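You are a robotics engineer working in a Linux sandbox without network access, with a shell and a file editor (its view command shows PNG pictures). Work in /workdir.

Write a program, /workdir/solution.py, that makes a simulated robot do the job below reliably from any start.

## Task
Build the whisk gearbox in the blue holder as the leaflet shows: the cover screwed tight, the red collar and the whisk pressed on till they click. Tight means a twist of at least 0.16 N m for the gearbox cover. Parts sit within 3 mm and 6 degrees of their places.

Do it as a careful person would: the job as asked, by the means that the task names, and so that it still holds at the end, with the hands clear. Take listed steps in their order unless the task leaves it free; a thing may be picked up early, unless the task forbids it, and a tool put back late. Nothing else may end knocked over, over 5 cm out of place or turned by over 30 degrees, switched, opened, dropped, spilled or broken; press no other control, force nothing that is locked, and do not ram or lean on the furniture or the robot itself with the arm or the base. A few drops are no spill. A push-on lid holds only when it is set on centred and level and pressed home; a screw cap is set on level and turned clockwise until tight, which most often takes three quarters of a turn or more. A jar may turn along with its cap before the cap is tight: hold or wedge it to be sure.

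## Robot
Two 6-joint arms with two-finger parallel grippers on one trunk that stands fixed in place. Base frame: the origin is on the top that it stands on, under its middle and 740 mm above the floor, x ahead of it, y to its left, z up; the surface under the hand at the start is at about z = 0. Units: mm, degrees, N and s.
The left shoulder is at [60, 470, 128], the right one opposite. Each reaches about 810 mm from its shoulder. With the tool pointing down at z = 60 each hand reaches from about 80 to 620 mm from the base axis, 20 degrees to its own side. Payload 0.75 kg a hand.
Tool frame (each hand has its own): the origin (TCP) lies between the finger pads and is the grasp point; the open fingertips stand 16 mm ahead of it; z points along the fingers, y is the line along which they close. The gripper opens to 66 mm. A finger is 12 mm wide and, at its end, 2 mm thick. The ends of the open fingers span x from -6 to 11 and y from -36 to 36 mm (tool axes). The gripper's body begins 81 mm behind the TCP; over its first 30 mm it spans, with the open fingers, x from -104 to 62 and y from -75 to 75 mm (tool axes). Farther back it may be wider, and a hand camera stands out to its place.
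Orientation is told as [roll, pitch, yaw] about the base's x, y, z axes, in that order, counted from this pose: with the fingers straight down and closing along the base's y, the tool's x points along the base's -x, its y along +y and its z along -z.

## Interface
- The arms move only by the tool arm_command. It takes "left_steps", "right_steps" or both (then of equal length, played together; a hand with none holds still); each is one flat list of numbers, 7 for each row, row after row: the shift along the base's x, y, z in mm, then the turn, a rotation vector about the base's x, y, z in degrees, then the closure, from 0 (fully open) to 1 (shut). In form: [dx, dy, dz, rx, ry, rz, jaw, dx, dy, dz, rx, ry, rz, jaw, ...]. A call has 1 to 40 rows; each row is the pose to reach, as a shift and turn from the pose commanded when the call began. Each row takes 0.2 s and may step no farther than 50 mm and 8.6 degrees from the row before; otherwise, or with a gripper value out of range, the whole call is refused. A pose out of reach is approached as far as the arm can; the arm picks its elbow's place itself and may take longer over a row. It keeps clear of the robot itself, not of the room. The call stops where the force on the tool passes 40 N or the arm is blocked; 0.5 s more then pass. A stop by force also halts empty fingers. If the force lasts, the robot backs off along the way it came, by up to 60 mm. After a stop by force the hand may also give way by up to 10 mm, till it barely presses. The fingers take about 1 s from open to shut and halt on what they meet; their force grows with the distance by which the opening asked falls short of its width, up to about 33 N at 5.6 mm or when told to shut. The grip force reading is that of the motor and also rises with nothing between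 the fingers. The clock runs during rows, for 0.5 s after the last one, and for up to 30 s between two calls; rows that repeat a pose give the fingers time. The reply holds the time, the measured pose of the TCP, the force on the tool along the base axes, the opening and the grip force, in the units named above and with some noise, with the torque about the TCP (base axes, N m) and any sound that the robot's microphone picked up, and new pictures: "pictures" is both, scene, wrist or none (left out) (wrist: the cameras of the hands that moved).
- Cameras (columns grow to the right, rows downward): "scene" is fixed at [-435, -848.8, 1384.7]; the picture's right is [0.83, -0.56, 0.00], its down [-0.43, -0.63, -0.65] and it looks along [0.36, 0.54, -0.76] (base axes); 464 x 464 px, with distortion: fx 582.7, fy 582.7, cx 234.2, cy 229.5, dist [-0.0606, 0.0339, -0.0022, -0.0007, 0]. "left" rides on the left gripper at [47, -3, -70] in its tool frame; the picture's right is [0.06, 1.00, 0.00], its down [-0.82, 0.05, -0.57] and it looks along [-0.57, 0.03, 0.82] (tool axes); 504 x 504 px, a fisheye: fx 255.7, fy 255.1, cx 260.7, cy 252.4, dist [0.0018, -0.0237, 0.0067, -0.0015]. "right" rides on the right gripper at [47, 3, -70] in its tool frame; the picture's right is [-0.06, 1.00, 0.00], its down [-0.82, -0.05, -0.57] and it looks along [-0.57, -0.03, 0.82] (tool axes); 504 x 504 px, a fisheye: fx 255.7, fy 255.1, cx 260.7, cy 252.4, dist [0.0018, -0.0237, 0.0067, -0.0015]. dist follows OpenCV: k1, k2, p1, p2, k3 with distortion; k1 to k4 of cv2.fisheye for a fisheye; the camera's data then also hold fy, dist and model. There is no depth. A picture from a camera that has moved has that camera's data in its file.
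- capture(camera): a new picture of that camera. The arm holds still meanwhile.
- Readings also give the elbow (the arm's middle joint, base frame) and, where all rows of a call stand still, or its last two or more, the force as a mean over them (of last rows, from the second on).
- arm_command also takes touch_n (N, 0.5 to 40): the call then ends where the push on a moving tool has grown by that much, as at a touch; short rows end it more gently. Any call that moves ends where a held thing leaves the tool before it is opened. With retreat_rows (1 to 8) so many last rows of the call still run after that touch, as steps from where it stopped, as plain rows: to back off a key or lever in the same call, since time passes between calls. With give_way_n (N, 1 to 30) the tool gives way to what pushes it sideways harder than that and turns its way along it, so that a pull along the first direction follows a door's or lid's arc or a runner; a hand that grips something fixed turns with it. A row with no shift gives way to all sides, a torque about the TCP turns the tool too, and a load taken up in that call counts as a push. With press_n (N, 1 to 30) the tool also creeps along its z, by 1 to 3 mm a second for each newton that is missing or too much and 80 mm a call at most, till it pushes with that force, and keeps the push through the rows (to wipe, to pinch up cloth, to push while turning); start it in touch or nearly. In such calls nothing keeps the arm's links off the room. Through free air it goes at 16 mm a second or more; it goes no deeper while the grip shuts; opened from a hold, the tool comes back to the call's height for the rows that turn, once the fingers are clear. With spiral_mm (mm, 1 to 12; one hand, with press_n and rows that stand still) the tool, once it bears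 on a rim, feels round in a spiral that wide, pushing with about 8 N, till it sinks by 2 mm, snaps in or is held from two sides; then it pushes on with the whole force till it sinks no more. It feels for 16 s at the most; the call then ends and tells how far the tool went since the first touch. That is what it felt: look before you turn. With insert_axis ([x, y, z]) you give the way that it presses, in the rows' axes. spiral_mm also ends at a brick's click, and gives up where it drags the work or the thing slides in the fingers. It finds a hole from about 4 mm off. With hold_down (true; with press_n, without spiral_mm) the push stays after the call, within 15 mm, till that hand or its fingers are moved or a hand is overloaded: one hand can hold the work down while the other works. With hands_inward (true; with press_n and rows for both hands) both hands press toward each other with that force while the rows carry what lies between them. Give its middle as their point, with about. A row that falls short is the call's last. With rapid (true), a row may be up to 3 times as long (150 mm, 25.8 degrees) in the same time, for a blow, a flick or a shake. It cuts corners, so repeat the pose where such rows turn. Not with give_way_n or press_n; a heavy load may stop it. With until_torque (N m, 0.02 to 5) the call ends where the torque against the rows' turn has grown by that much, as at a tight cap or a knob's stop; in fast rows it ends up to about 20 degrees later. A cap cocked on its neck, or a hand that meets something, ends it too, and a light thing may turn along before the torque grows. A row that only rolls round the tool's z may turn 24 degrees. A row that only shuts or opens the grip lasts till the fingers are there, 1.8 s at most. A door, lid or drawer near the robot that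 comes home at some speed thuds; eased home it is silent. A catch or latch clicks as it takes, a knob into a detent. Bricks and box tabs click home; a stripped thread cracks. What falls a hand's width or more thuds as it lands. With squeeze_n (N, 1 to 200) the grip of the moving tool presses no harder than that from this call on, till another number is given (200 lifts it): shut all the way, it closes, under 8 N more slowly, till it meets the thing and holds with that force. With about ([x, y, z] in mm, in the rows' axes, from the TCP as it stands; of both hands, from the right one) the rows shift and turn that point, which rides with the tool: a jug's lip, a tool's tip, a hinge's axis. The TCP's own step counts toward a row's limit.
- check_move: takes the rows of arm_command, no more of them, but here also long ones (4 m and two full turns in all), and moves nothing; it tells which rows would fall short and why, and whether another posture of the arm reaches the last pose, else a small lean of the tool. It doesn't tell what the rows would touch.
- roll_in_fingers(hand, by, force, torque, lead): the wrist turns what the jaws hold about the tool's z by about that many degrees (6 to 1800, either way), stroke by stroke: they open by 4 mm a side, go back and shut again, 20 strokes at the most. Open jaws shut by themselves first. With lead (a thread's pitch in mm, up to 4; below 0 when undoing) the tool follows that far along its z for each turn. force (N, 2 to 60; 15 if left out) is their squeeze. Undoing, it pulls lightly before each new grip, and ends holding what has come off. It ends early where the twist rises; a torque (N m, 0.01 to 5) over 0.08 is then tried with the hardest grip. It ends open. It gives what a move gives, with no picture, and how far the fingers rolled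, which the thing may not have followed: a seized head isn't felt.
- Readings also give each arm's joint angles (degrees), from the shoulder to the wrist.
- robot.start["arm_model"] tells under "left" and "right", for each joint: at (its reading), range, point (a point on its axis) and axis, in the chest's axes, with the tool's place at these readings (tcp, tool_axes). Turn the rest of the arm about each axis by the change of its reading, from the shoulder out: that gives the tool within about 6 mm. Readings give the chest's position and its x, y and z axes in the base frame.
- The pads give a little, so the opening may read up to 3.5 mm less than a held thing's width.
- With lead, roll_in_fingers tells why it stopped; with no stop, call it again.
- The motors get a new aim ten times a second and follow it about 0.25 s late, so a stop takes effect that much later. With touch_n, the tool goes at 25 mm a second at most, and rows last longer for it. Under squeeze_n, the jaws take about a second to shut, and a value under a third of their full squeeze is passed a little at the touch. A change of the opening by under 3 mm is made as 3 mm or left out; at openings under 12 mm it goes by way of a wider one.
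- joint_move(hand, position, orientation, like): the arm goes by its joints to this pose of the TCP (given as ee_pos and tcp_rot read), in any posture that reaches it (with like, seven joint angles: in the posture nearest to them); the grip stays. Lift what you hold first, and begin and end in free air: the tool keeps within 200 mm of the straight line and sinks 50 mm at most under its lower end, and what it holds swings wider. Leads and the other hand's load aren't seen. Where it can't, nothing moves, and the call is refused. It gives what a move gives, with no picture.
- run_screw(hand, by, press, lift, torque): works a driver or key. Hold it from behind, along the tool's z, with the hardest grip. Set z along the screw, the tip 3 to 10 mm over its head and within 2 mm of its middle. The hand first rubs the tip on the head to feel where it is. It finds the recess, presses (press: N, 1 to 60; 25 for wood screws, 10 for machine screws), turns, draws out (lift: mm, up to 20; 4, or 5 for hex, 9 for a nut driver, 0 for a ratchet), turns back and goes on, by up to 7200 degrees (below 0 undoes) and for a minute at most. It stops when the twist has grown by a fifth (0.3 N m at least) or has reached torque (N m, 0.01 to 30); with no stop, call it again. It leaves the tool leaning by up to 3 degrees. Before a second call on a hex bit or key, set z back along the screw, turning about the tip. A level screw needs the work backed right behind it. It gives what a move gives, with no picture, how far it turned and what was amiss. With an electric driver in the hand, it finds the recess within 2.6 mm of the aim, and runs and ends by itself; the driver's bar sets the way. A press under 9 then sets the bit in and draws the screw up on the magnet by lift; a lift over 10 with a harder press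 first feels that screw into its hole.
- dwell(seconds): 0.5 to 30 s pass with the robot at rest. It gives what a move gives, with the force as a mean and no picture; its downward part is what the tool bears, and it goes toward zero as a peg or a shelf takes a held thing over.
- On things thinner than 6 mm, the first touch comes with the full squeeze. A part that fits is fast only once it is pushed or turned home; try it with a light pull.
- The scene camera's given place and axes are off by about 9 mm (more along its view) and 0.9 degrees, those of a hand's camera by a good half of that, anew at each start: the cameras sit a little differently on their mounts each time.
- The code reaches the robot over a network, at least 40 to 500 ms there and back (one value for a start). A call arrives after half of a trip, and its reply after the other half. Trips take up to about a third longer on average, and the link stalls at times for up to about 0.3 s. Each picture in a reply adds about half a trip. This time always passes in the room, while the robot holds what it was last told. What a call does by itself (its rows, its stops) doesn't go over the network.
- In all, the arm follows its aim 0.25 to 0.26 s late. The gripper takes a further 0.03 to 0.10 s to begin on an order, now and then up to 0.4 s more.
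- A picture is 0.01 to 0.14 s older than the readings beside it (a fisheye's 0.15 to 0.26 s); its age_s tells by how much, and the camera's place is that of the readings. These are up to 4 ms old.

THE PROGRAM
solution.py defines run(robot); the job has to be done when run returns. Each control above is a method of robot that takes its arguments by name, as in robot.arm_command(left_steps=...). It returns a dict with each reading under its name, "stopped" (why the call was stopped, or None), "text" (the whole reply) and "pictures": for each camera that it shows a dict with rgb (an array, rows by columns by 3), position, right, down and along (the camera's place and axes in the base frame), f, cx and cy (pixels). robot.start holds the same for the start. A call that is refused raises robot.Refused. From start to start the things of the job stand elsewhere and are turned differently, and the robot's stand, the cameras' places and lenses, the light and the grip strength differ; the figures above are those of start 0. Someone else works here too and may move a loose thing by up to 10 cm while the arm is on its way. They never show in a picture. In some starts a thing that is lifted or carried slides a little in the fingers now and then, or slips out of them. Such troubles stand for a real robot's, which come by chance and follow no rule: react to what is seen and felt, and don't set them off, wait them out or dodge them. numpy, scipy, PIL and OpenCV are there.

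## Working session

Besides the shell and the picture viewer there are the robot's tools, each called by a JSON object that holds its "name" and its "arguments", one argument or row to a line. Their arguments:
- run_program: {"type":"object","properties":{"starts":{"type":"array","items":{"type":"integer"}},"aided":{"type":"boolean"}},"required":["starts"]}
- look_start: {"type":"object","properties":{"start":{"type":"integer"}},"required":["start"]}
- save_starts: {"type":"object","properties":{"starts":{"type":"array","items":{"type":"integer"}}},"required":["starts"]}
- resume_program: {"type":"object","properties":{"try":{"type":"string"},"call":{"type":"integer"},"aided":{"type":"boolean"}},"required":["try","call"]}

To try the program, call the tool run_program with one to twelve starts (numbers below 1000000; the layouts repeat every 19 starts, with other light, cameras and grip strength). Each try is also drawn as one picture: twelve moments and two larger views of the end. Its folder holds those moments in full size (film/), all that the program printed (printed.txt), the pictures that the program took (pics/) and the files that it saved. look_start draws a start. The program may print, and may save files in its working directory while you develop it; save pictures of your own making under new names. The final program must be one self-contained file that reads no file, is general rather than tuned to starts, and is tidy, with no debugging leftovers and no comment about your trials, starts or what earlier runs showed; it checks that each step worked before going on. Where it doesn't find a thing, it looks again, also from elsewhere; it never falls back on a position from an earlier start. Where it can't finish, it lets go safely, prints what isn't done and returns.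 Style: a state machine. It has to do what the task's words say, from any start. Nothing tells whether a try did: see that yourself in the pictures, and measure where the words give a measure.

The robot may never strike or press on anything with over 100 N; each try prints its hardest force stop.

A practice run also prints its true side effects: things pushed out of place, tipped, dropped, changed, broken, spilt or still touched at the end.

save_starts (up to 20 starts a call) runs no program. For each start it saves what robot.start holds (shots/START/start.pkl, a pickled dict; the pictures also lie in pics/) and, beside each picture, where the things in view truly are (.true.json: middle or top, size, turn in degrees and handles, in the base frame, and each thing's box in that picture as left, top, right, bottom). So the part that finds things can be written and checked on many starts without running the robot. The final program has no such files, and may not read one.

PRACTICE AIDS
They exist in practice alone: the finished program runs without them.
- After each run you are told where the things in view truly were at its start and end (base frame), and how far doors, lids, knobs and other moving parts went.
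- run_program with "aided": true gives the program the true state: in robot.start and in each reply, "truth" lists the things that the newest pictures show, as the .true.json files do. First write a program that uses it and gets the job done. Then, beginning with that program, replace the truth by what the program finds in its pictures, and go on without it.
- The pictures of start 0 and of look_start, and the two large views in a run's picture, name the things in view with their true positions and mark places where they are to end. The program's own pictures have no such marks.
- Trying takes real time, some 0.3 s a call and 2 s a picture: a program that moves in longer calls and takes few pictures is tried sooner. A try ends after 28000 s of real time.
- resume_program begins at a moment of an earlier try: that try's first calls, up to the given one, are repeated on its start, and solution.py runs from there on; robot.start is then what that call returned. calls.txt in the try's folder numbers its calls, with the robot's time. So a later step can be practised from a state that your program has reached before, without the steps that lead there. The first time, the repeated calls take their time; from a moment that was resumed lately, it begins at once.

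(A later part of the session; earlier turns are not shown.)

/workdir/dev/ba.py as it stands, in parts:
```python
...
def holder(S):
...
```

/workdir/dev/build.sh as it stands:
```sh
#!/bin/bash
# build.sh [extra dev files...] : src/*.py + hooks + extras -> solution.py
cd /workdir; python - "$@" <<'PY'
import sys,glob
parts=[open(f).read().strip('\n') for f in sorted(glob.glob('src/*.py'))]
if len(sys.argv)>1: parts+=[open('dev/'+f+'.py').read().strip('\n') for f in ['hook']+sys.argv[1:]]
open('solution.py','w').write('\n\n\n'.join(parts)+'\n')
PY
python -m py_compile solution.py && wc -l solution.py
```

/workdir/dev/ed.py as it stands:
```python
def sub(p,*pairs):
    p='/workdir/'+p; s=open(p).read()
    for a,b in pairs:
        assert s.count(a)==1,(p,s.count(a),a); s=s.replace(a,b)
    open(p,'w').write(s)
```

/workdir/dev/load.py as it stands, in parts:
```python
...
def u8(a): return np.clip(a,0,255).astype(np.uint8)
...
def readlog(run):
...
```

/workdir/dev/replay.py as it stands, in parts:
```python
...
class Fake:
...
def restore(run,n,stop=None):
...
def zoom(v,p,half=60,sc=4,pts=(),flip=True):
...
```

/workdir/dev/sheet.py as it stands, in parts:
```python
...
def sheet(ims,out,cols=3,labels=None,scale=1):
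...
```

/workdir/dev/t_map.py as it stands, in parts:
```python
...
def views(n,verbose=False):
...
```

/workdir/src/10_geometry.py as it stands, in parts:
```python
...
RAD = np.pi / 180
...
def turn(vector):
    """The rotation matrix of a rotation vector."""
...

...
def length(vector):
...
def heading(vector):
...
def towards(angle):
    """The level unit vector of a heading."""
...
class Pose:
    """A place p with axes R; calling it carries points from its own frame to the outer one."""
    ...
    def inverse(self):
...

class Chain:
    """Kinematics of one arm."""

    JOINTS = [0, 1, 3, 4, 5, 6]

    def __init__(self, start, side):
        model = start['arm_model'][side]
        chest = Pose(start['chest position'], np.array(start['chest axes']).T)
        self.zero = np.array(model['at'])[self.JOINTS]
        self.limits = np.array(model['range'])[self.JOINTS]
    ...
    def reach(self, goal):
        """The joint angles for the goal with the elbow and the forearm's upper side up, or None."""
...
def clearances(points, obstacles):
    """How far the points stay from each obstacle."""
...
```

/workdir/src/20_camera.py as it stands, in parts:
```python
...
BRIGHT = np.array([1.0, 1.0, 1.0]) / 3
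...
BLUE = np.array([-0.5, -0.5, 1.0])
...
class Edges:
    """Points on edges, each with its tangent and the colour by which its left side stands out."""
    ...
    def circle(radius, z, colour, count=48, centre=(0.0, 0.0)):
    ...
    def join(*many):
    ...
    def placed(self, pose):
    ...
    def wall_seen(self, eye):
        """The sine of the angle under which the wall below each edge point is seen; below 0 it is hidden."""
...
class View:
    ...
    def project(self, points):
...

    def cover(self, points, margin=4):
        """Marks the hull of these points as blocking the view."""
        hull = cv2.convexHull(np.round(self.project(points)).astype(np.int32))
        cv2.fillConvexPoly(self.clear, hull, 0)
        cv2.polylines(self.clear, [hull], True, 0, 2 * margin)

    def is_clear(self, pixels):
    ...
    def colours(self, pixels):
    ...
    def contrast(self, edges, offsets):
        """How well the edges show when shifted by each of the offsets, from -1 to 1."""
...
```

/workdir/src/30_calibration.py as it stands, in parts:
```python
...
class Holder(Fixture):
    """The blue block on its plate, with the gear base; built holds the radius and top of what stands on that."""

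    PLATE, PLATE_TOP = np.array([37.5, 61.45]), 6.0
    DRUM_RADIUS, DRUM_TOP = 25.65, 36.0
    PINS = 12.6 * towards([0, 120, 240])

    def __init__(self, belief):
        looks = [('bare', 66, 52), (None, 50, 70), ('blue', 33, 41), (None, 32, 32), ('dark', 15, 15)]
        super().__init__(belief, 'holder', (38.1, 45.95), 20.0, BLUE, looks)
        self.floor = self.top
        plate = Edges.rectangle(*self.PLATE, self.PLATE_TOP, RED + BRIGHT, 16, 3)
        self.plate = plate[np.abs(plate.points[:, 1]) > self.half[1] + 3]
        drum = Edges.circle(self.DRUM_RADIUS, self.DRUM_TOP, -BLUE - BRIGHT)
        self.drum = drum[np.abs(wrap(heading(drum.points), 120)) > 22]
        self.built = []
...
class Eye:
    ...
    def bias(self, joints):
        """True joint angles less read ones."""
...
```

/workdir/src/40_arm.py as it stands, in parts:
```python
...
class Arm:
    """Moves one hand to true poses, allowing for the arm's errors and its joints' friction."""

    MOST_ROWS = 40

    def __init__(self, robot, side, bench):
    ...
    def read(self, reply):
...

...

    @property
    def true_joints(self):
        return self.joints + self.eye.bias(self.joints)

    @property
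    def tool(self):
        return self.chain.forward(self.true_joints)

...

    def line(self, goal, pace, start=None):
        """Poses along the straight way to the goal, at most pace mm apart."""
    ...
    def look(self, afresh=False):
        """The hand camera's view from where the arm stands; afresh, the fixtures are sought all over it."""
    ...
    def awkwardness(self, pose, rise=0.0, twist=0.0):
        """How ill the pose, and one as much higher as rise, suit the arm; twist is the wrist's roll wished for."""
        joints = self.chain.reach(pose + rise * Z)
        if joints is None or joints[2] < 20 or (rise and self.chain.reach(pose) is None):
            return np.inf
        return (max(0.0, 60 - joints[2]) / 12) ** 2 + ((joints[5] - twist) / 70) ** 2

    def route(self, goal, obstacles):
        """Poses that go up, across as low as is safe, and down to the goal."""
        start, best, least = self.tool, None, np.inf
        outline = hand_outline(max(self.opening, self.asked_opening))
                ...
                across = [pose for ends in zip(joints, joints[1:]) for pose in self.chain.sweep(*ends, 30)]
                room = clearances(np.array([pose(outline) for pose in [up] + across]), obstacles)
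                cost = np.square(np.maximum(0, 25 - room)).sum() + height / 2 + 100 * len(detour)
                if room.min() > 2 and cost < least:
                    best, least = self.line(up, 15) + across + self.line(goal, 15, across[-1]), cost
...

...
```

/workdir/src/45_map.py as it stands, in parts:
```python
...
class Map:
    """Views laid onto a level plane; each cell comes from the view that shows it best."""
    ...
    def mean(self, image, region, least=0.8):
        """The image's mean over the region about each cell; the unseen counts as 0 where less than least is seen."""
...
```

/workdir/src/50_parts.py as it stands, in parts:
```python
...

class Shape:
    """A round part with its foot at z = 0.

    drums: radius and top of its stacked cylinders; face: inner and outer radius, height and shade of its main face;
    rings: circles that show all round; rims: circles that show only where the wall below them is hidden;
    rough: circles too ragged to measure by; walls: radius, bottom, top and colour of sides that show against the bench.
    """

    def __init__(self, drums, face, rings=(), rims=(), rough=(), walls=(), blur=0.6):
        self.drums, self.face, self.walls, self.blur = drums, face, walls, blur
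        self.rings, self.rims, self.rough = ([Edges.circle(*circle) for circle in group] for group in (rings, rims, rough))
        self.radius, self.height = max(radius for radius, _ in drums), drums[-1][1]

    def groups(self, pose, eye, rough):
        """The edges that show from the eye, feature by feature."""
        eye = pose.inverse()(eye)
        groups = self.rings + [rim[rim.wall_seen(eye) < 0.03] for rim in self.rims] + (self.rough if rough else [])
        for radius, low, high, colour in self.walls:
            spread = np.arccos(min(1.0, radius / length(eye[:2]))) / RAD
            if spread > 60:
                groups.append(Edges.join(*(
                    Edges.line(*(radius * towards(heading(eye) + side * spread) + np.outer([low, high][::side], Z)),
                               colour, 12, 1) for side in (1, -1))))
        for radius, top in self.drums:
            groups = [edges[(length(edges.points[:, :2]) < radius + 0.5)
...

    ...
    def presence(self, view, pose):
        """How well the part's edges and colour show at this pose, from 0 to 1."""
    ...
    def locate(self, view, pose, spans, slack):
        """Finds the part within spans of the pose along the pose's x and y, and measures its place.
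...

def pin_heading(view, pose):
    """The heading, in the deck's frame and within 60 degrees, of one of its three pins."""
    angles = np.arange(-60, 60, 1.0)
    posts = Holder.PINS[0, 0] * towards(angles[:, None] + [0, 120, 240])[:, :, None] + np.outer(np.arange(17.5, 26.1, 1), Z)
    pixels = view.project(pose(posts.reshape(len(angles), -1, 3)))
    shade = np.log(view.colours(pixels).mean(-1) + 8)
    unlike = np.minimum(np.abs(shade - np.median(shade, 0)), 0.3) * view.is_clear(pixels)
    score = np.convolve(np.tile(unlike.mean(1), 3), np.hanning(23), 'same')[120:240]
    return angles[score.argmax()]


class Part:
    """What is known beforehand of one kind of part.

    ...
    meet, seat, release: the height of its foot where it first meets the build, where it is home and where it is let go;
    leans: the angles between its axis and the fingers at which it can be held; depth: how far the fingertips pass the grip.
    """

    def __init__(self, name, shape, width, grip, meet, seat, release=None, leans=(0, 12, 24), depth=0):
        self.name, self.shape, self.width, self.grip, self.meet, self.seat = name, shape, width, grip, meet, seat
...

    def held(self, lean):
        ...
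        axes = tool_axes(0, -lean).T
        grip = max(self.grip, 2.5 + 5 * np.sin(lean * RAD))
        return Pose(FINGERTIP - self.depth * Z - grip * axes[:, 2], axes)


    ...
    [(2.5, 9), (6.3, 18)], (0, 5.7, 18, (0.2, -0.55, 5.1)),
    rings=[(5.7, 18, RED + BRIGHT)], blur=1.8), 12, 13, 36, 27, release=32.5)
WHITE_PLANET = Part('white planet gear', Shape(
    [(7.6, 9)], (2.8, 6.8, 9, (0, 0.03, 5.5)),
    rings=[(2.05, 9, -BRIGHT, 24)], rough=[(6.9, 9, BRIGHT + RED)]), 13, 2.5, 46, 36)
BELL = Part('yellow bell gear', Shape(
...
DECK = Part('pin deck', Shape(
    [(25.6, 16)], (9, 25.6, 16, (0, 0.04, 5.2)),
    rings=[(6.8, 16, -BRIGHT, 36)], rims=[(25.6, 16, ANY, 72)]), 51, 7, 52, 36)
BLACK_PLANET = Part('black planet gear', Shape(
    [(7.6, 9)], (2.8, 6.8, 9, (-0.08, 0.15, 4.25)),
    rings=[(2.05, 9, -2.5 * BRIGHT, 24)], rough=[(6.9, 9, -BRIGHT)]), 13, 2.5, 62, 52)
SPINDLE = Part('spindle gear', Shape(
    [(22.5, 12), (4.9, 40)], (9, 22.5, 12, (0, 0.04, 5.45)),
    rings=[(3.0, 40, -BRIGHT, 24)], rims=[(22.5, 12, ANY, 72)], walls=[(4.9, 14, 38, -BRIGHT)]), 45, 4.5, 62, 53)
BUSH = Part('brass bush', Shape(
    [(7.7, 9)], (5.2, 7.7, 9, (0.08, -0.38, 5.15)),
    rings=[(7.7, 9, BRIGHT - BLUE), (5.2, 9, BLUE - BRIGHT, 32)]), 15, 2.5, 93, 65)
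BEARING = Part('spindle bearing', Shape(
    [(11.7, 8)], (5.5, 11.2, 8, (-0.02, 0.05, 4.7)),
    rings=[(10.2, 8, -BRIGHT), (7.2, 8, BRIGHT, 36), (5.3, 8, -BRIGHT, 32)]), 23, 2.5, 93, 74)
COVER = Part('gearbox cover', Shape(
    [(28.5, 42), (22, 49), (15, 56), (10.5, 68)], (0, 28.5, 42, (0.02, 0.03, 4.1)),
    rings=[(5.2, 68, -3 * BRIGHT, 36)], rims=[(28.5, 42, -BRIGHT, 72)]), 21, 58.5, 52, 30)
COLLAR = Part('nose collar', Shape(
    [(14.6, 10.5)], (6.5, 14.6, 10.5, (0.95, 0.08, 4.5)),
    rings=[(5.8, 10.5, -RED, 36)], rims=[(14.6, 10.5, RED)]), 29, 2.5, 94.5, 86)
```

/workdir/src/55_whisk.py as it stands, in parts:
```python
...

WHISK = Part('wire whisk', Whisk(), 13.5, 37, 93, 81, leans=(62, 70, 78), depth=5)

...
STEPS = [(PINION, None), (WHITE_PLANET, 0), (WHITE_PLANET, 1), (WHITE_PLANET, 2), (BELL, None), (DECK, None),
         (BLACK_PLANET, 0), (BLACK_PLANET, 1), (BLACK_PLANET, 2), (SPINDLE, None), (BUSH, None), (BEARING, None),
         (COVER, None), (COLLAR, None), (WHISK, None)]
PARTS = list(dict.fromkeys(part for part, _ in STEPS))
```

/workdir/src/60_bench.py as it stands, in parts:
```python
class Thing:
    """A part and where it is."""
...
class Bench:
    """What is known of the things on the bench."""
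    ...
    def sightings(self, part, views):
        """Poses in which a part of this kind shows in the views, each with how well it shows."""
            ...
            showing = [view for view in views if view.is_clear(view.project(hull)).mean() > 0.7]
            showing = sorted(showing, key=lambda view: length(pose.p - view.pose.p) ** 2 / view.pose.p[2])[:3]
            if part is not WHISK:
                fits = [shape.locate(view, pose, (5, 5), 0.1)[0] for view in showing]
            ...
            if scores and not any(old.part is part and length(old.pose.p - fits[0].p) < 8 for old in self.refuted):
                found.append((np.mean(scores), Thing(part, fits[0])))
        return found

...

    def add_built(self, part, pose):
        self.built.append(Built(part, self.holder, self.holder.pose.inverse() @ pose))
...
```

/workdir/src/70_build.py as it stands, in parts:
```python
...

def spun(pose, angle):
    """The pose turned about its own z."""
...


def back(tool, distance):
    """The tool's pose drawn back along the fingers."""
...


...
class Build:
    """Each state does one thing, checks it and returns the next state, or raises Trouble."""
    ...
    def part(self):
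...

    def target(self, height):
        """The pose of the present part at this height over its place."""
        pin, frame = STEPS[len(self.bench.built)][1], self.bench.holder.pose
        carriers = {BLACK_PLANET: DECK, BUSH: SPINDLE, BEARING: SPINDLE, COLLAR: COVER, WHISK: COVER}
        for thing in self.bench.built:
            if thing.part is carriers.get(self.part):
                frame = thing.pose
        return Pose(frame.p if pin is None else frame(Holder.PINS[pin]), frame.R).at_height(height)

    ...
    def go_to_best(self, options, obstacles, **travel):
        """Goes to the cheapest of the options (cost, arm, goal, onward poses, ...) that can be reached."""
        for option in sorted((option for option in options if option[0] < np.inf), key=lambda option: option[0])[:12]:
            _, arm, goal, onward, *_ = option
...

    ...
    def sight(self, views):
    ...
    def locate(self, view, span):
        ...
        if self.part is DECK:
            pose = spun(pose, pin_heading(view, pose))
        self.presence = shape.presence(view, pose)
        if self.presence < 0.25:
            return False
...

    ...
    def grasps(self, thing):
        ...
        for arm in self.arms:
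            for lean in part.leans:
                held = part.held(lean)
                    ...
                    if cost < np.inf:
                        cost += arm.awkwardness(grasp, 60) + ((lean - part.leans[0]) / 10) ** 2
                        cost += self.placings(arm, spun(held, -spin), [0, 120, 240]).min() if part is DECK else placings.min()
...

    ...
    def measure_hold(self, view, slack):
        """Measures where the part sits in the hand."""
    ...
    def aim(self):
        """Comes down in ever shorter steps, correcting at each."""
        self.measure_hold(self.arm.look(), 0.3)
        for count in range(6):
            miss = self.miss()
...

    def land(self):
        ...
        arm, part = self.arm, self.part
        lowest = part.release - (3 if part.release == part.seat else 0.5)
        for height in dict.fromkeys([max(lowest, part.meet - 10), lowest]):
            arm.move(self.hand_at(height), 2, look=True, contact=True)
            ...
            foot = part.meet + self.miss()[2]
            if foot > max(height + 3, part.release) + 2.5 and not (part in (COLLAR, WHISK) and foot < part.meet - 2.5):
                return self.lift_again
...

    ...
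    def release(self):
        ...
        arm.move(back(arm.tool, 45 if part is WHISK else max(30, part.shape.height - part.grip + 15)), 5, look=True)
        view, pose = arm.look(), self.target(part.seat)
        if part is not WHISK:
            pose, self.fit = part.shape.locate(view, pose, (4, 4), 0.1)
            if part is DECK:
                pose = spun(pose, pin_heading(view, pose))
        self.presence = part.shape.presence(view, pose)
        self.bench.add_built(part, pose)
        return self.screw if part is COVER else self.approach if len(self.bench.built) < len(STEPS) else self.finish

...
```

```bash
cd /workdir
python - <<'E'
import sys; sys.path.insert(0,'dev')
from ed import sub
sub('src/40_arm.py',
("    MOST_ROWS = 40\n","    MOST_ROWS, MOST_INWARD_SWING = 40, 75.0\n"),
('''        joints = self.chain.reach(pose + rise * Z)
        if joints is None or joints[2] < 20 or (rise and self.chain.reach(pose) is None):
            return np.inf
        return (max(0.0, 60 - joints[2]) / 12) ** 2 + ((joints[5] - twist) / 70) ** 2
''','''        joints = self.chain.reach(pose + rise * Z)
        if joints is None or joints[2] < 18 or (rise and self.chain.reach(pose) is None):
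            return np.inf
        swing = joints[0] - self.eye.bias(joints)[0] - self.MOST_INWARD_SWING
        if swing > 0:
            return np.inf
        return (max(0.0, 45 - joints[2]) / 10) ** 2 + max(0.0, swing + 2) ** 2 + ((joints[5] - twist) / 70) ** 2
'''),
('''                cost = np.square(np.maximum(0, 25 - room)).sum() + height / 2 + 100 * len(detour)
''','''                low = max(0.0, self.CRUISE - points[..., 2].min(1).max()) * (length((goal.p - start.p)[:2]) > 60)
                cost = np.square(np.maximum(0, 25 - room)).sum() + height / 2 + 2 * low + 100 * len(detour)
'''),
('''                room = clearances(np.array([pose(outline) for pose in [up] + across]), obstacles)
''','''                points = np.array([pose(outline) for pose in [up] + across])
                room = clearances(points, obstacles)
'''),
("    MOST_ROWS, MOST_INWARD_SWING = 40, 75.0\n","    MOST_ROWS, MOST_INWARD_SWING, CRUISE = 40, 75.0, 85.0\n"))
sub('src/50_parts.py',
('''    rings: circles that show all round; rims: circles that show only where the wall below them is hidden;
''','''    rings: circles that show all round; holes: the same, till something stands in them;
    rims: circles that show only where the wall below them is hidden;
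'''),
("rings=(), rims=(), rough=()","rings=(), holes=(), rims=(), rough=()"),
("        self.rings, self.rims, self.rough = ([Edges.circle(*circle) for circle in group] for group in (rings, rims, rough))\n",
 "        self.rings, self.holes, self.rims, self.rough = ([Edges.circle(*circle) for circle in group]\n                                                         for group in (rings, holes, rims, rough))\n"),
('''    def groups(self,''','''    def filled(self):
        """The shape as it shows in the build."""
        other = copy.copy(self)
        other.holes = []
        return other

    def groups(self,'''),
("groups = self.rings + [rim[rim.wall_seen(eye) < 0.03] for rim in self.rims] + (self.rough if rough else [])",
 "groups = self.rings + self.holes + [rim[rim.wall_seen(eye) < 0.03] for rim in self.rims]\n        groups += self.rough if rough or not groups else []"),
('''    angles = np.arange(-60, 60, 1.0)
    posts = Holder.PINS[0, 0] * towards(angles[:, None] + [0, 120, 240])[:, :, None] + np.outer(np.arange(17.5, 26.1, 1), Z)
    pixels = view.project(pose(posts.reshape(len(angles), -1, 3)))
    shade = np.log(view.colours(pixels).mean(-1) + 8)
    unlike = np.minimum(np.abs(shade - np.median(shade, 0)), 0.3) * view.is_clear(pixels)
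    score = np.convolve(np.tile(unlike.mean(1), 3), np.hanning(23), 'same')[120:240]
    return angles[score.argmax()]
''','''    eye, angles, scores = pose.inverse()(view.pose.p), np.arange(-span, span, 0.5), []
    for angle in angles:
        outline = []
        for pin in Holder.PINS @ turn(angle * Z).T:
            foot = Edges.circle(1.9, 16, -BRIGHT, 12, pin)
            outline += [foot[foot.wall_seen(eye) > 0], silhouette(eye, pin, 1.9, 15.5, 24, -BRIGHT)]
        scores.append(view.contrast(Edges.join(*outline).placed(pose), np.zeros((1, 3)))[0])
    return angles[np.convolve(scores, np.hanning(9), 'same').argmax()]
'''),
("def pin_heading(view, pose):\n    \"\"\"The heading, in the deck's frame and within 60 degrees, of one of its three pins.\"\"\"","def pin_heading(view, pose, span):\n    \"\"\"The heading of one of the deck's three pins, within span degrees of the pose's x.\"\"\""),
('''            spread = np.arccos(min(1.0, radius / length(eye[:2]))) / RAD
            if spread > 60:
                groups.append(Edges.join(*(
                    Edges.line(*(radius * towards(heading(eye) + side * spread) + np.outer([low, high][::side], Z)),
                               colour, 12, 1) for side in (1, -1))))
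''','''            groups += [silhouette(eye, np.zeros(3), radius, low, high, colour)] * bool(length(eye[:2]) > 2 * radius)
'''),
("class Shape:\n",'''def silhouette(eye, centre, radius, low, high, colour):
    """The two sides of an upright cylinder, as seen from the eye."""
    spread = np.arccos(min(1.0, radius / length((eye - centre)[:2]))) / RAD
    feet = {side: centre + radius * towards(heading(eye - centre) + side * spread) for side in (1, -1)}
    return Edges.join(*(Edges.line(*(foot + np.outer([low, high][::side], Z)), colour, 12, 1) for side, foot in feet.items()))


class Shape:
'''),
("leans=(0, 12, 24), depth=0):","leans=LEANS, depth=0):"),
("class Part:\n","LEANS = {lean: (lean / (10 if lean > 0 else 13)) ** 2 for lean in (0, 12, -12, 24, -24, 38, -38)}\n\n\nclass Part:\n"),
("leans: the angles between its axis and the fingers at which it can be held;","leans: the angles between its axis and the fingers at which it can be held, each with its cost;\n   "),
("2.5 + 5 * np.sin(lean * RAD)","2.5 + 5 * np.sin(abs(lean) * RAD)"),
("    rings=[(2.05, 9, -BRIGHT, 24)], rough","    holes=[(2.05, 9, -BRIGHT, 24)], rough"),
("    rings=[(2.05, 9, -2.5 * BRIGHT, 24)], rough","    holes=[(2.05, 9, -2.5 * BRIGHT, 24)], rough"),
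("    rings=[(6.8, 16, -BRIGHT, 36)], rims","    holes=[(6.8, 16, -BRIGHT, 36)], rims"),
("rings=[(7.7, 9, BRIGHT - BLUE), (5.2, 9, BLUE - BRIGHT, 32)]","rings=[(7.7, 9, BRIGHT - BLUE)], holes=[(5.2, 9, BLUE - BRIGHT, 32)]"),
("(7.2, 8, BRIGHT, 36), (5.3, 8, -BRIGHT, 32)]","(7.2, 8, BRIGHT, 36)], holes=[(5.3, 8, -BRIGHT, 32)]"),
("    rings=[(5.2, 68, -3 * BRIGHT, 36)], rims","    holes=[(5.2, 68, -3 * BRIGHT, 36)], rims"),
("release=32.5)","release=32)"))
sub('src/55_whisk.py',("leans=(62, 70, 78)","leans={62: 0.0, 70: 0.5, 78: 2.0}"))
sub('src/20_camera.py',('''    def cover(self, points, margin=4):
        """Marks the hull of these points as blocking the view."""
''','''    def without(self, *hulls):
        """This view with what these hulls hide left out."""
        other = copy.copy(self)
        other.clear = self.clear.copy()
        for hull in hulls:
            other.cover(hull, 2)
        return other

    def cover(self, points, margin=4):
        """Marks the hull of these points as blocking the view."""
'''))
sub('src/70_build.py',
('''        pin, frame = STEPS[len(self.bench.built)][1], self.bench.holder.pose
        carriers = {BLACK_PLANET: DECK, BUSH: SPINDLE, BEARING: SPINDLE, COLLAR: COVER, WHISK: COVER}
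        for thing in self.bench.built:
            if thing.part is carriers.get(self.part):
                frame = thing.pose
''','''        pin, frame = STEPS[len(self.bench.built)][1], self.carrier.pose
'''),
('''    def target(self''','''    @property
    def carrier(self):
        """What the present part goes onto."""
        return next((thing for thing in self.bench.built if thing.part is CARRIERS.get(self.part)), self.bench.holder)

    def target(self'''),
("key=lambda option: option[0])[:12]","key=lambda option: option[0])[:40]"),
("            pose = spun(pose, pin_heading(view, pose))\n        self.presence = shape.presence(view, pose)\n        if","            pose = spun(pose, pin_heading(view, pose, 60))\n        self.presence = shape.presence(view, pose)\n        if"),
("            for lean in part.leans:","            for lean, lean_cost in part.leans.items():"),
("arm.awkwardness(grasp, 60) + ((lean - part.leans[0]) / 10) ** 2","arm.awkwardness(grasp, 50) + lean_cost"),
("                pose = spun(pose, pin_heading(view, pose))\n            self.held","                pose = spun(pose, pin_heading(view, pose, 15))\n            self.held"),
('''        self.measure_hold(self.arm.look(), 0.3)
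        for count in range(6):''','''        view = self.arm.look()
        self.measure_hold(view, 0.3)
        if self.carrier is not self.bench.holder:
            self.bench.measure_built(self.carrier, view.without(view.tool(self.arm.load)), 1.5)
        for count in range(6):'''),
('''        lowest = part.release - (3 if part.release == part.seat else 0.5)
''','''        lowest = part.release - (3 if part.release == part.seat else 0.5)
'''),
("if foot > max(height + 3, part.release) + 2.5 and not (part in (COLLAR, WHISK) and foot < part.meet - 2.5):","if foot > min(part.meet - 2.5, max(height + 3, part.release) + 2.5) and not (part in (COLLAR, WHISK) and foot < part.meet - 2.5):"),
('''        view, pose = arm.look(), self.target(part.seat)
        if part is not WHISK:
            pose, self.fit = part.shape.locate(view, pose, (4, 4), 0.1)
            if part is DECK:
                pose = spun(pose, pin_heading(view, pose))
        self.presence = part.shape.presence(view, pose)
        self.bench.add_built(part, pose)
''','''        self.bench.add_built(part, self.target(part.seat))
        if part is not WHISK:
            self.presence = self.bench.measure_built(self.bench.built[-1], arm.look(), 3)
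'''))
sub('src/55_whisk.py',("PARTS = list","CARRIERS = {BLACK_PLANET: DECK, BUSH: SPINDLE, BEARING: SPINDLE, COLLAR: COVER, WHISK: COVER}\nPARTS = list"))
sub('src/60_bench.py',('''    def add_built(''','''    def measure_built(self, thing, view, span):
        """Measures where a built part sits, and tells how well it shows there."""
        later = self.built[self.built.index(thing) + 1:]
        shape, view = thing.part.shape.filled(), view.without(*(other.part.shape.hull(other.pose) for other in later))
        pose = shape.locate(view, thing.pose, (span, span), 0.1)[0]
        if thing.part is DECK:
            pose = spun(pose, pin_heading(view, pose, 4 * span))
        thing.local = self.holder.pose.inverse() @ pose
        return shape.presence(view, pose)

    def add_built('''))
s=open('src/70_build.py').read()
a=s.index('def spun('); b=s.index('def back(')
open('src/70_build.py','w').write(s[:a]+s[b:])
sub('src/10_geometry.py',("class Chain:\n",s[a:b]+"class Chain:\n"))
E
cat > /tmp/t.py <<'E'
import sys; sys.path.insert(0,'/workdir/dev')
from replay import *
b,_=restore('017_start0',95); L=b.robot.L
# manual pass over the pictures that show the deck
for n in range(96,162):
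    name,k,o=L[n]
    if name!='arm_command': continue
    h='left' if 'left_steps' in k else 'right'; arm=b.arms[h=='right']; arm.read(o)
    if arm.picture is None: continue
    t=[t for t in o['truth'] if t['name']=='pin deck']
    v=arm.look()
    if not t: continue
    t=t[0]; p=Pose([*t['centre'][:2],t['foot_top_z'][0]],turn((t['yaw']+90)*Z))
    if length(p.p-v.pose.p)>200: continue
    sh=DECK.shape if n<106 else DECK.shape.filled()
    p2,fit=sh.locate(v,p,(7,7),0.1); print(n,h,p2.p-p.p,round(fit,2),round(sh.presence(v,p2),2),'heading err',pin_heading(v,p2,60),t['yaw'])
E
python /tmp/t.py
```

```text
97 right [ 2.7 -4.6  0. ] 0.76 0.85 heading err 0.5 -64.0
98 right [ 2.3 -4.1  0.1] 0.62 0.9 heading err -1.0 -64.0
100 right [ 1.7 -4.   0.1] 0.86 0.91 heading err -2.0 -64.0
102 right [ 7.9 -6.4  0. ] 0.55 0.51 heading err 0.0 -83.0
103 right [ 8.1 -5.8  0.1] 0.32 0.68 heading err -3.5 -92.0
105 right [ 7.8 -6.4  0.1] 0.36 0.42 heading err 0.5 -87.0
106 right [ 7.3 -5.8  0. ] 0.81 0.61 heading err 0.0 -87.0
109 right [ 7.2 -5.8  0.1] 0.96 0.93 heading err -1.0 -87.0
118 left [ 7.2 -5.6  0.1] 0.81 0.77 heading err -0.5 -87.0
119 left [ 7.3 -5.5  0.1] 0.76 0.81 heading err -0.5 -87.0
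124 left [ 6.6 -6.   0. ] 0.67 0.6 heading err 1.5 -89.0
125 left [ 6.6 -6.2  0.1] 0.69 0.57 heading err 1.5 -89.0
128 left [ 7.3 -5.9  0.1] 0.93 0.91 heading err 1.5 -89.0
135 left [ 7.1 -6.1  0. ] 0.74 0.5 heading err 1.0 -89.0
136 left [ 7.  -6.1  0. ] 0.93 0.47 heading err 0.5 -89.0
138 left [ 7.9 -6.5  0. ] 1.0 0.39 heading err 1.5 -89.0
139 left [ 6.3 -4.  -0. ] 0.43 0.74 heading err 1.0 -89.0
140 left [ 7.6 -5.9  0. ] 0.94 0.53 heading err 0.5 -89.0
144 left [ 6.9 -5.9  0. ] 1.0 0.39 heading err -0.5 -89.0
145 left [ 7.3 -6.6  0. ] 0.74 0.52 heading err 1.0 -89.0
146 left [ 7.2 -6.5  0. ] 0.93 0.46 heading err 1.0 -89.0
148 left [ 7.2 -6.  -0. ] 1.0 0.28 heading err -2.5 -89.0
149 left [ 7.2 -5.3 -0. ] 0.86 0.7 heading err 0.5 -89.0
150 left [ 7.8 -6.1  0. ] 1.0 0.45 heading err 0.0 -89.0
153 left [ 7.1 -5.9  0. ] 0.91 0.23 heading err -4.0 -89.0
154 left [ 6.1 -5.1 -0. ] 0.55 0.61 heading err 0.0 -89.0
155 left [ 7.  -6.1  0. ] 1.0 0.42 heading err 1.0 -89.0
157 left [ 7.2 -5.7  0. ] 0.0 0.17 heading err 18.5 -89.0
158 left [ 4.8 -4.2 -0. ] 0.33 0.63 heading err -1.5 -89.0
159 left [ 6.9 -6.2  0. ] 1.0 0.49 heading err 1.0 -89.0
161 left [ 7.1 -5.9  0. ] 0.8 0.16 heading err 18.0 -89.0
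```

```bash
cd /workdir && cat > /tmp/t.py <<'E'
import sys; sys.path.insert(0,'/workdir/dev')
from replay import *
R=Fake(readlog('017_start16')); b=Build(R)
find=Bench.find
def spy(self,wanted,views):
    global V; V=views; find(self,wanted,views)
    print([(round(s,2),t.pose.p) for s,t in self.sightings(WHITE_PLANET,views)])
Bench.find=spy
Arm.awkwardness=lambda self,*a,**k:0.0
Arm.route=lambda self,goal,o:[self.tool]
i=0; L=R.L; views=[arm.look(afresh=True) for arm in b.arms]
for n in range(1,22):
    name,k,o=L[n]
    if name=='arm_command':
        arm=b.arms['right_steps' in k]; arm.read(o); R.n=n
        if arm.picture is not None: views.append(arm.look(afresh=True))
b.sight(views)
m=Map(views,12,1.5); im=u8(m.rgb)[::-1,::-1]; cv2.imwrite('/workdir/v/a.png',cv2.resize(im,None,fx=1.8,fy=1.8)[...,::-1])
E
python /tmp/t.py
```

```text
[(np.float64(0.84), array([146.7, 129.5,   4. ])), (np.float64(0.52), array([156.4, 194.3,   4. ])), (np.float64(0.92), array([166.8, 259.1,   4. ])), (np.float64(0.62), array([273.3, -34.9,   6. ])), (np.float64(0.69), array([ 219.3, -144.3,    6. ])), (np.float64(0.13), array([ 301.4, -285.3,    4. ])), (np.float64(0.08), array([586.5,  40.3,   0. ])), (np.float64(0.28), array([ 136.4, -262.6,   17. ]))]
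```

View /workdir/v/a.png

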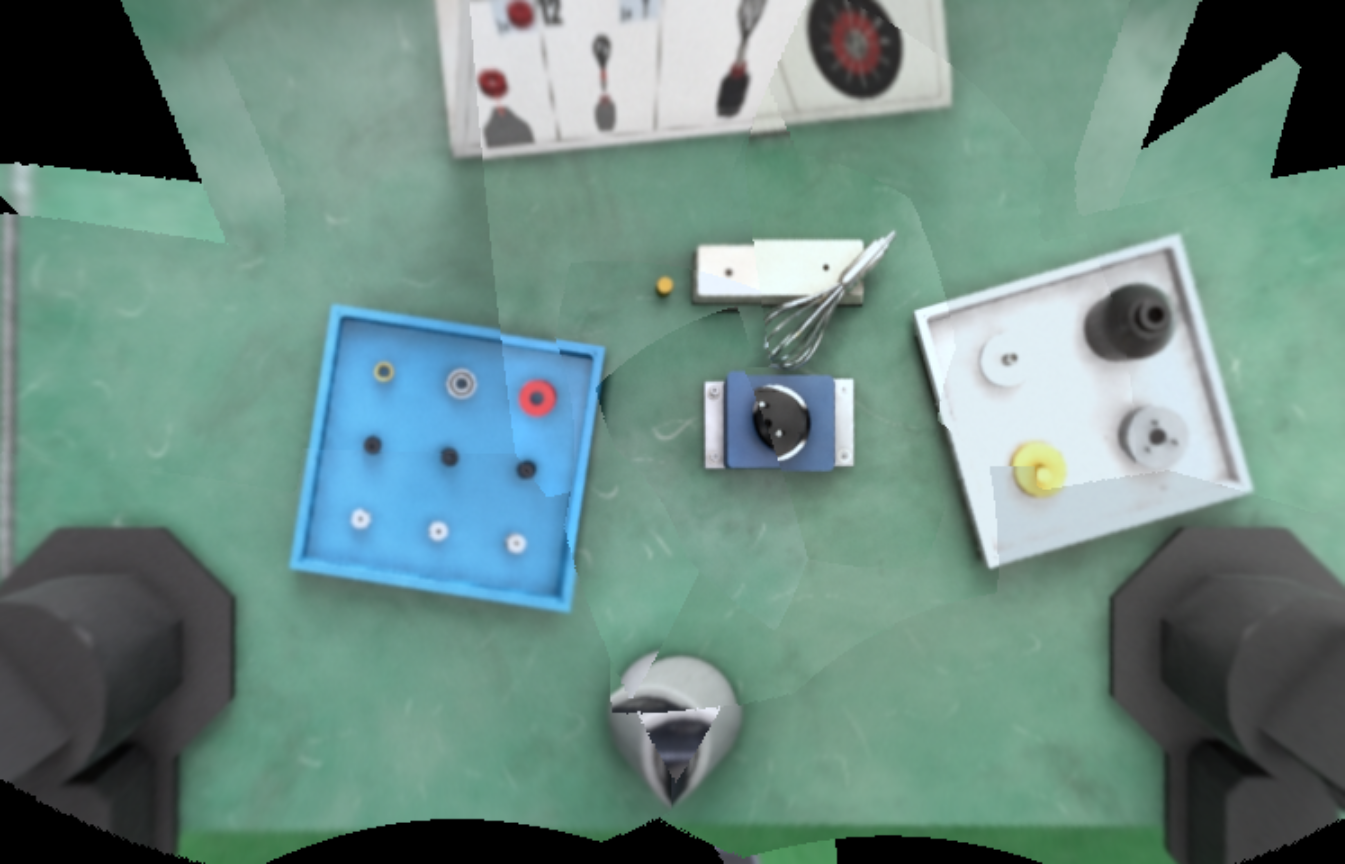

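```bash
cd /workdir && cat >> /tmp/t.py <<'E'
ims=[];lab=[]
for p in ([156.4,194.3,4],[219.3,-144.3,6]):
    pose=Pose(p); shape=WHITE_PLANET.shape; hull=shape.hull(pose)
    showing=[v for v in views if v.is_clear(v.project(hull)).mean()>0.7]
    showing=sorted(showing,key=lambda v: length(pose.p-v.pose.p)**2/v.pose.p[2])[:4]
    for v in showing:
        f=shape.locate(v,pose,(5,5),0.1)[0]; G_=shape.groups(f,v.pose.p,True)
        lab.append('%.2f '%shape.presence(v,f)+str([round(float(v.contrast(e,np.zeros((1,3)))[0]),2) for e in G_])); ims.append(zoom(v,f.p,25,6,Edges.join(*G_).points))
sheet(ims,'/workdir/v/a.png',4,lab)
E
python /tmp/t.py
```

```text
[(np.float64(0.84), array([146.7, 129.5,   4. ])), (np.float64(0.52), array([156.4, 194.3,   4. ])), (np.float64(0.92), array([166.8, 259.1,   4. ])), (np.float64(0.62), array([273.3, -34.9,   6. ])), (np.float64(0.69), array([ 219.3, -144.3,    6. ])), (np.float64(0.13), array([ 301.4, -285.3,    4. ])), (np.float64(0.08), array([586.5,  40.3,   0. ])), (np.float64(0.28), array([ 136.4, -262.6,   17. ]))]
```

View /workdir/v/a.png

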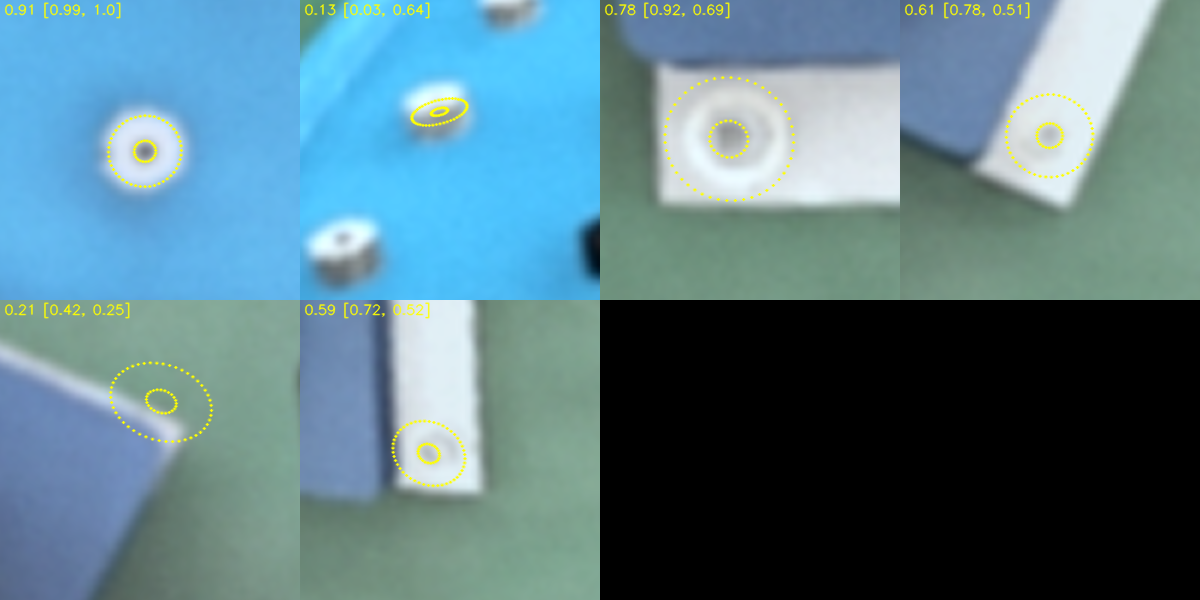

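```bash
cd /workdir && python - <<'E'
import sys; sys.path.insert(0,'dev')
from ed import sub
sub('src/30_calibration.py',("    PINS = 12.6 * towards([0, 120, 240])\n","    PINS = 12.6 * towards([0, 120, 240])\n    SCREWS = np.array([[x, y, 6.0] for x in (-27, 27) for y in (-54, 54)])\n"))
sub('src/60_bench.py',
('''            showing = sorted(showing, key=lambda view: length(pose.p - view.pose.p) ** 2 / view.pose.p[2])[:3]
''','''            blur = {view: length(pose.p - view.pose.p) ** 2 / view.pose.p[2] for view in showing}
            showing = [view for view in sorted(showing, key=blur.get)[:3] if blur[view] < 1.7 * min(blur.values())]
'''),
('''                found.append((np.mean(scores), Thing(part, fits[0])))
''','''                like_screw = part is WHITE_PLANET and length(self.holder.pose(Holder.SCREWS) - fits[0].p).min() < 7
                found.append((np.mean(scores) * (0.4 if like_screw else 1), Thing(part, fits[0])))
'''))
E
dev/build.sh trace y1
```

```text
1651 solution.py
```

{"name": "run_program", "arguments": {
  "starts": [5,0,16,17],
  "aided": true
}}

```text
start 5: the program ran to its end; ended at 399 s after 179 calls; force stops 0; side effects: none; picture: runs/020_start5/film.png
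truly, at the start (base frame, mm): brass pinion middle [461.0, 98.0, 9.0], turned 29.0 degrees; yellow bell gear middle [188.0, -182.0, 17.0], turned -109.0 degrees; pin deck middle [156.0, -276.0, 17.0], turned -109.0 degrees; spindle gear middle [278.0, -212.0, 24.0], turned -109.0 degrees; brass bush middle [217.0, 325.0, 9.0], turned -72.0 degrees; spindle bearing middle [237.0, 263.0, 8.0], turned -72.0 degrees; white planet gear middle [99.0, 286.0, 9.0], turned -72.0 degrees; black planet gear middle [158.0, 306.0, 9.0], turned -72.0 degrees; white planet gear middle [119.0, 224.0, 9.0], turned -72.0 degrees; black planet gear middle [178.0, 244.0, 9.0], turned -72.0 degrees; white planet gear middle [140.0, 163.0, 9.0], turned -72.0 degrees; black planet gear middle [199.0, 182.0, 9.0], turned -72.0 degrees; gearbox cover middle [246.0, -307.0, 38.0], turned -109.0 degrees; nose collar middle [258.0, 201.0, 9.0], turned -72.0 degrees; wire whisk middle [347.0, -44.0, 24.0], turned 61.0 degrees; gear base middle [250.0, 10.0, 26.0], turned -90.0 degrees
truly, at the end (base frame, mm): yellow bell gear middle [250.0, 9.0, 49.0], turned -169.0 degrees; pin deck middle [267.0, 7.0, 52.0], turned -93.0 degrees; spindle gear middle [278.0, -212.0, 24.0], turned -109.0 degrees; brass bush middle [217.0, 325.0, 9.0], turned -72.0 degrees; spindle bearing middle [237.0, 263.0, 8.0], turned -72.0 degrees; black planet gear middle [158.0, 306.0, 9.0], turned -72.0 degrees; black planet gear middle [250.0, 46.0, 25.0], turned -90.0 degrees; black planet gear middle [282.0, 6.0, 50.0], turned -1.0 degrees; gearbox cover middle [246.0, -307.0, 38.0], turned -109.0 degrees; nose collar middle [258.0, 201.0, 9.0], turned -72.0 degrees; wire whisk middle [347.0, -44.0, 24.0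], turned 61.0 degrees; gear base middle [250.0, 10.0, 26.0], turned -91.0 degrees; whisk block middle [375.0, 10.0, 9.0], turned -90.0 degrees; white gear tray middle [215.0, -244.0, 8.0], turned -109.0 degrees; blue gear tray middle [178.0, 244.0, 8.0], turned -72.0 degrees; leaflet middle [615.0, -3.0, 133.0], turned -96.0 degrees
trouble: no arm can get there

start 0: the program ran to its end; ended at 350 s after 149 calls; force stops 0; side effects: gb steel2 is still touched; picture: runs/020_start0/film.png
truly, at the start (base frame, mm): brass pinion middle [438.0, 190.0, 9.0], turned 21.0 degrees; yellow bell gear middle [124.0, -207.0, 17.0], turned -64.0 degrees; pin deck middle [168.0, -297.0, 17.0], turned -64.0 degrees; spindle gear middle [210.0, -165.0, 24.0], turned -64.0 degrees; brass bush middle [348.0, 318.0, 9.0], turned -83.0 degrees; spindle bearing middle [356.0, 253.0, 8.0], turned -83.0 degrees; white planet gear middle [225.0, 304.0, 9.0], turned -83.0 degrees; black planet gear middle [287.0, 311.0, 9.0], turned -83.0 degrees; white planet gear middle [233.0, 239.0, 9.0], turned -83.0 degrees; black planet gear middle [294.0, 246.0, 9.0], turned -83.0 degrees; white planet gear middle [240.0, 174.0, 9.0], turned -83.0 degrees; black planet gear middle [302.0, 182.0, 9.0], turned -83.0 degrees; gearbox cover middle [254.0, -255.0, 38.0], turned -64.0 degrees; nose collar middle [363.0, 189.0, 9.0], turned -83.0 degrees; wire whisk middle [388.0, -29.0, 23.0], turned -51.0 degrees; blue gear tray middle [294.0, 246.0, 8.0], turned -83.0 degrees
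truly, at the end (base frame, mm): yellow bell gear middle [250.0, 9.0, 49.0], turned -50.0 degrees; pin deck middle [250.0, 9.0, 49.0], turned -90.0 degrees; spindle gear middle [210.0, -165.0, 24.0], turned -64.0 degrees; brass bush middle [348.0, 318.0, 9.0], turned -83.0 degrees; spindle bearing middle [356.0, 253.0, 8.0], turned -83.0 degrees; black planet gear middle [287.0, 311.0, 9.0], turned -83.0 degrees; black planet gear middle [294.0, 246.0, 9.0], turned -83.0 degrees; black planet gear middle [262.0, 7.0, 67.0], turned -93.0 degrees; gearbox cover middle [254.0, -255.0, 38.0], turned -64.0 degrees; nose collar middle [363.0, 189.0, 9.0], turned -83.0 degrees; wire whisk middle [388.0, -29.0, 23.0], turned -51.0 degrees; gear base middle [250.0, 10.0, 26.0], turned -91.0 degrees; whisk block middle [364.0, 13.0, 9.0], turned -98.0 degrees; white gear tray middle [187.0, -232.0, 8.0], turned -64.0 degrees; blue gear tray middle [294.0, 246.0, 8.0], turned -83.0 degrees; leaflet middle [603.0, 83.0, 133.0], turned -95.0 degrees
trouble: the part does not go on

start 16: the program ran to its end; ended at 206 s after 74 calls; force stops 0; side effects: none; picture: runs/020_start16/film.png
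truly, at the start (base frame, mm): brass pinion middle [361.0, 7.0, 9.0], turned -162.0 degrees; yellow bell gear middle [210.0, -307.0, 17.0], turned -74.0 degrees; pin deck middle [238.0, -403.0, 17.0], turned -74.0 degrees; spindle gear middle [301.0, -281.0, 24.0], turned -74.0 degrees; brass bush middle [292.0, 241.0, 9.0], turned -99.0 degrees; spindle bearing middle [282.0, 177.0, 8.0], turned -99.0 degrees; white planet gear middle [169.0, 260.0, 9.0], turned -99.0 degrees; black planet gear middle [231.0, 251.0, 9.0], turned -99.0 degrees; white planet gear middle [159.0, 196.0, 9.0], turned -99.0 degrees; black planet gear middle [220.0, 187.0, 9.0], turned -99.0 degrees; white planet gear middle [149.0, 132.0, 9.0], turned -99.0 degrees; black planet gear middle [210.0, 122.0, 9.0], turned -99.0 degrees; gearbox cover middle [329.0, -377.0, 38.0], turned -74.0 degrees; nose collar middle [272.0, 113.0, 9.0], turned -99.0 degrees; wire whisk middle [346.0, -132.0, 24.0], turned 138.0 degrees; whisk block middle [375.0, -90.0, 9.0], turned -90.0 degrees
truly, at the end (base frame, mm): brass pinion middle [250.0, -90.0, 36.0], turned 42.0 degrees; yellow bell gear middle [210.0, -307.0, 17.0], turned -74.0 degrees; pin deck middle [238.0, -403.0, 17.0], turned -74.0 degrees; spindle gear middle [301.0, -281.0, 24.0], turned -74.0 degrees; brass bush middle [292.0, 241.0, 9.0], turned -99.0 degrees; spindle bearing middle [282.0, 177.0, 8.0], turned -99.0 degrees; white planet gear middle [192.0, 203.0, 9.0], turned -105.0 degrees; black planet gear middle [231.0, 251.0, 9.0], turned -99.0 degrees; white planet gear middle [244.0, -79.0, 41.0], turned -100.0 degrees; black planet gear middle [220.0, 187.0, 9.0], turned -99.0 degrees; white planet gear middle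 [263.0, -89.0, 41.0], turned -10.0 degrees; black planet gear middle [210.0, 122.0, 9.0], turned -99.0 degrees; gearbox cover middle [329.0, -377.0, 38.0], turned -74.0 degrees; nose collar middle [272.0, 113.0, 9.0], turned -99.0 degrees; wire whisk middle [346.0, -132.0, 24.0], turned 138.0 degrees; blue gear tray middle [220.0, 187.0, 8.0], turned -99.0 degrees
trouble: not found

start 17: the program ran to its end; ended at 164 s after 56 calls; force stops 0; side effects: gb nylon1 is still touched; picture: runs/020_start17/film.png
truly, at the start (base frame, mm): brass pinion middle [-4.0, 233.0, 9.0], turned -126.0 degrees; yellow bell gear middle [156.0, -49.0, 17.0], turned -90.0 degrees; pin deck middle [156.0, -149.0, 17.0], turned -90.0 degrees; spindle gear middle [251.0, -48.0, 24.0], turned -90.0 degrees; brass bush middle [336.0, 412.0, 9.0], turned -90.0 degrees; spindle bearing middle [336.0, 347.0, 8.0], turned -90.0 degrees; white planet gear middle [212.0, 413.0, 9.0], turned -90.0 degrees; black planet gear middle [274.0, 413.0, 9.0], turned -90.0 degrees; white planet gear middle [212.0, 348.0, 9.0], turned -90.0 degrees; black planet gear middle [274.0, 348.0, 9.0], turned -90.0 degrees; white planet gear middle [211.0, 283.0, 9.0], turned -90.0 degrees; black planet gear middle [273.0, 283.0, 9.0], turned -90.0 degrees; gearbox cover middle [252.0, -148.0, 38.0], turned -90.0 degrees; nose collar middle [335.0, 282.0, 9.0], turned -90.0 degrees; wire whisk middle [317.0, 74.0, 15.0], turned -8.0 degrees; blue gear tray middle [274.0, 348.0, 8.0], turned -90.0 degrees
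truly, at the end (base frame, mm): brass pinion middle [149.0, 110.0, 36.0], turned -137.0 degrees; yellow bell gear middle [156.0, -49.0, 17.0], turned -90.0 degrees; pin deck middle [156.0, -149.0, 17.0], turned -90.0 degrees; spindle gear middle [251.0, -48.0, 24.0], turned -90.0 degrees; brass bush middle [336.0, 412.0, 9.0], turned -90.0 degrees; spindle bearing middle [336.0, 347.0, 8.0], turned -90.0 degrees; white planet gear middle [212.0, 413.0, 9.0], turned -90.0 degrees; black planet gear middle [274.0, 413.0, 9.0], turned -90.0 degrees; white planet gear middle [211.0, 348.0, 9.0], turned -90.0 degrees; black planet gear middle [274.0, 348.0, 9.0], turned -90.0 degrees; white planet gear middle [162.0, 110.0, 41.0], turned -90.0 degrees; black planet gear middle [273.0, 283.0, 9.0], turned -90.0 degrees; gearbox cover middle [252.0, -148.0, 38.0], turned -90.0 degrees; nose collar middle [335.0, 282.0, 9.0], turned -90.0 degrees; wire whisk middle [317.0, 74.0, 15.0], turned -8.0 degrees; blue gear tray middle [274.0, 348.0, 8.0], turned -90.0 degrees
trouble: no arm can get there
```

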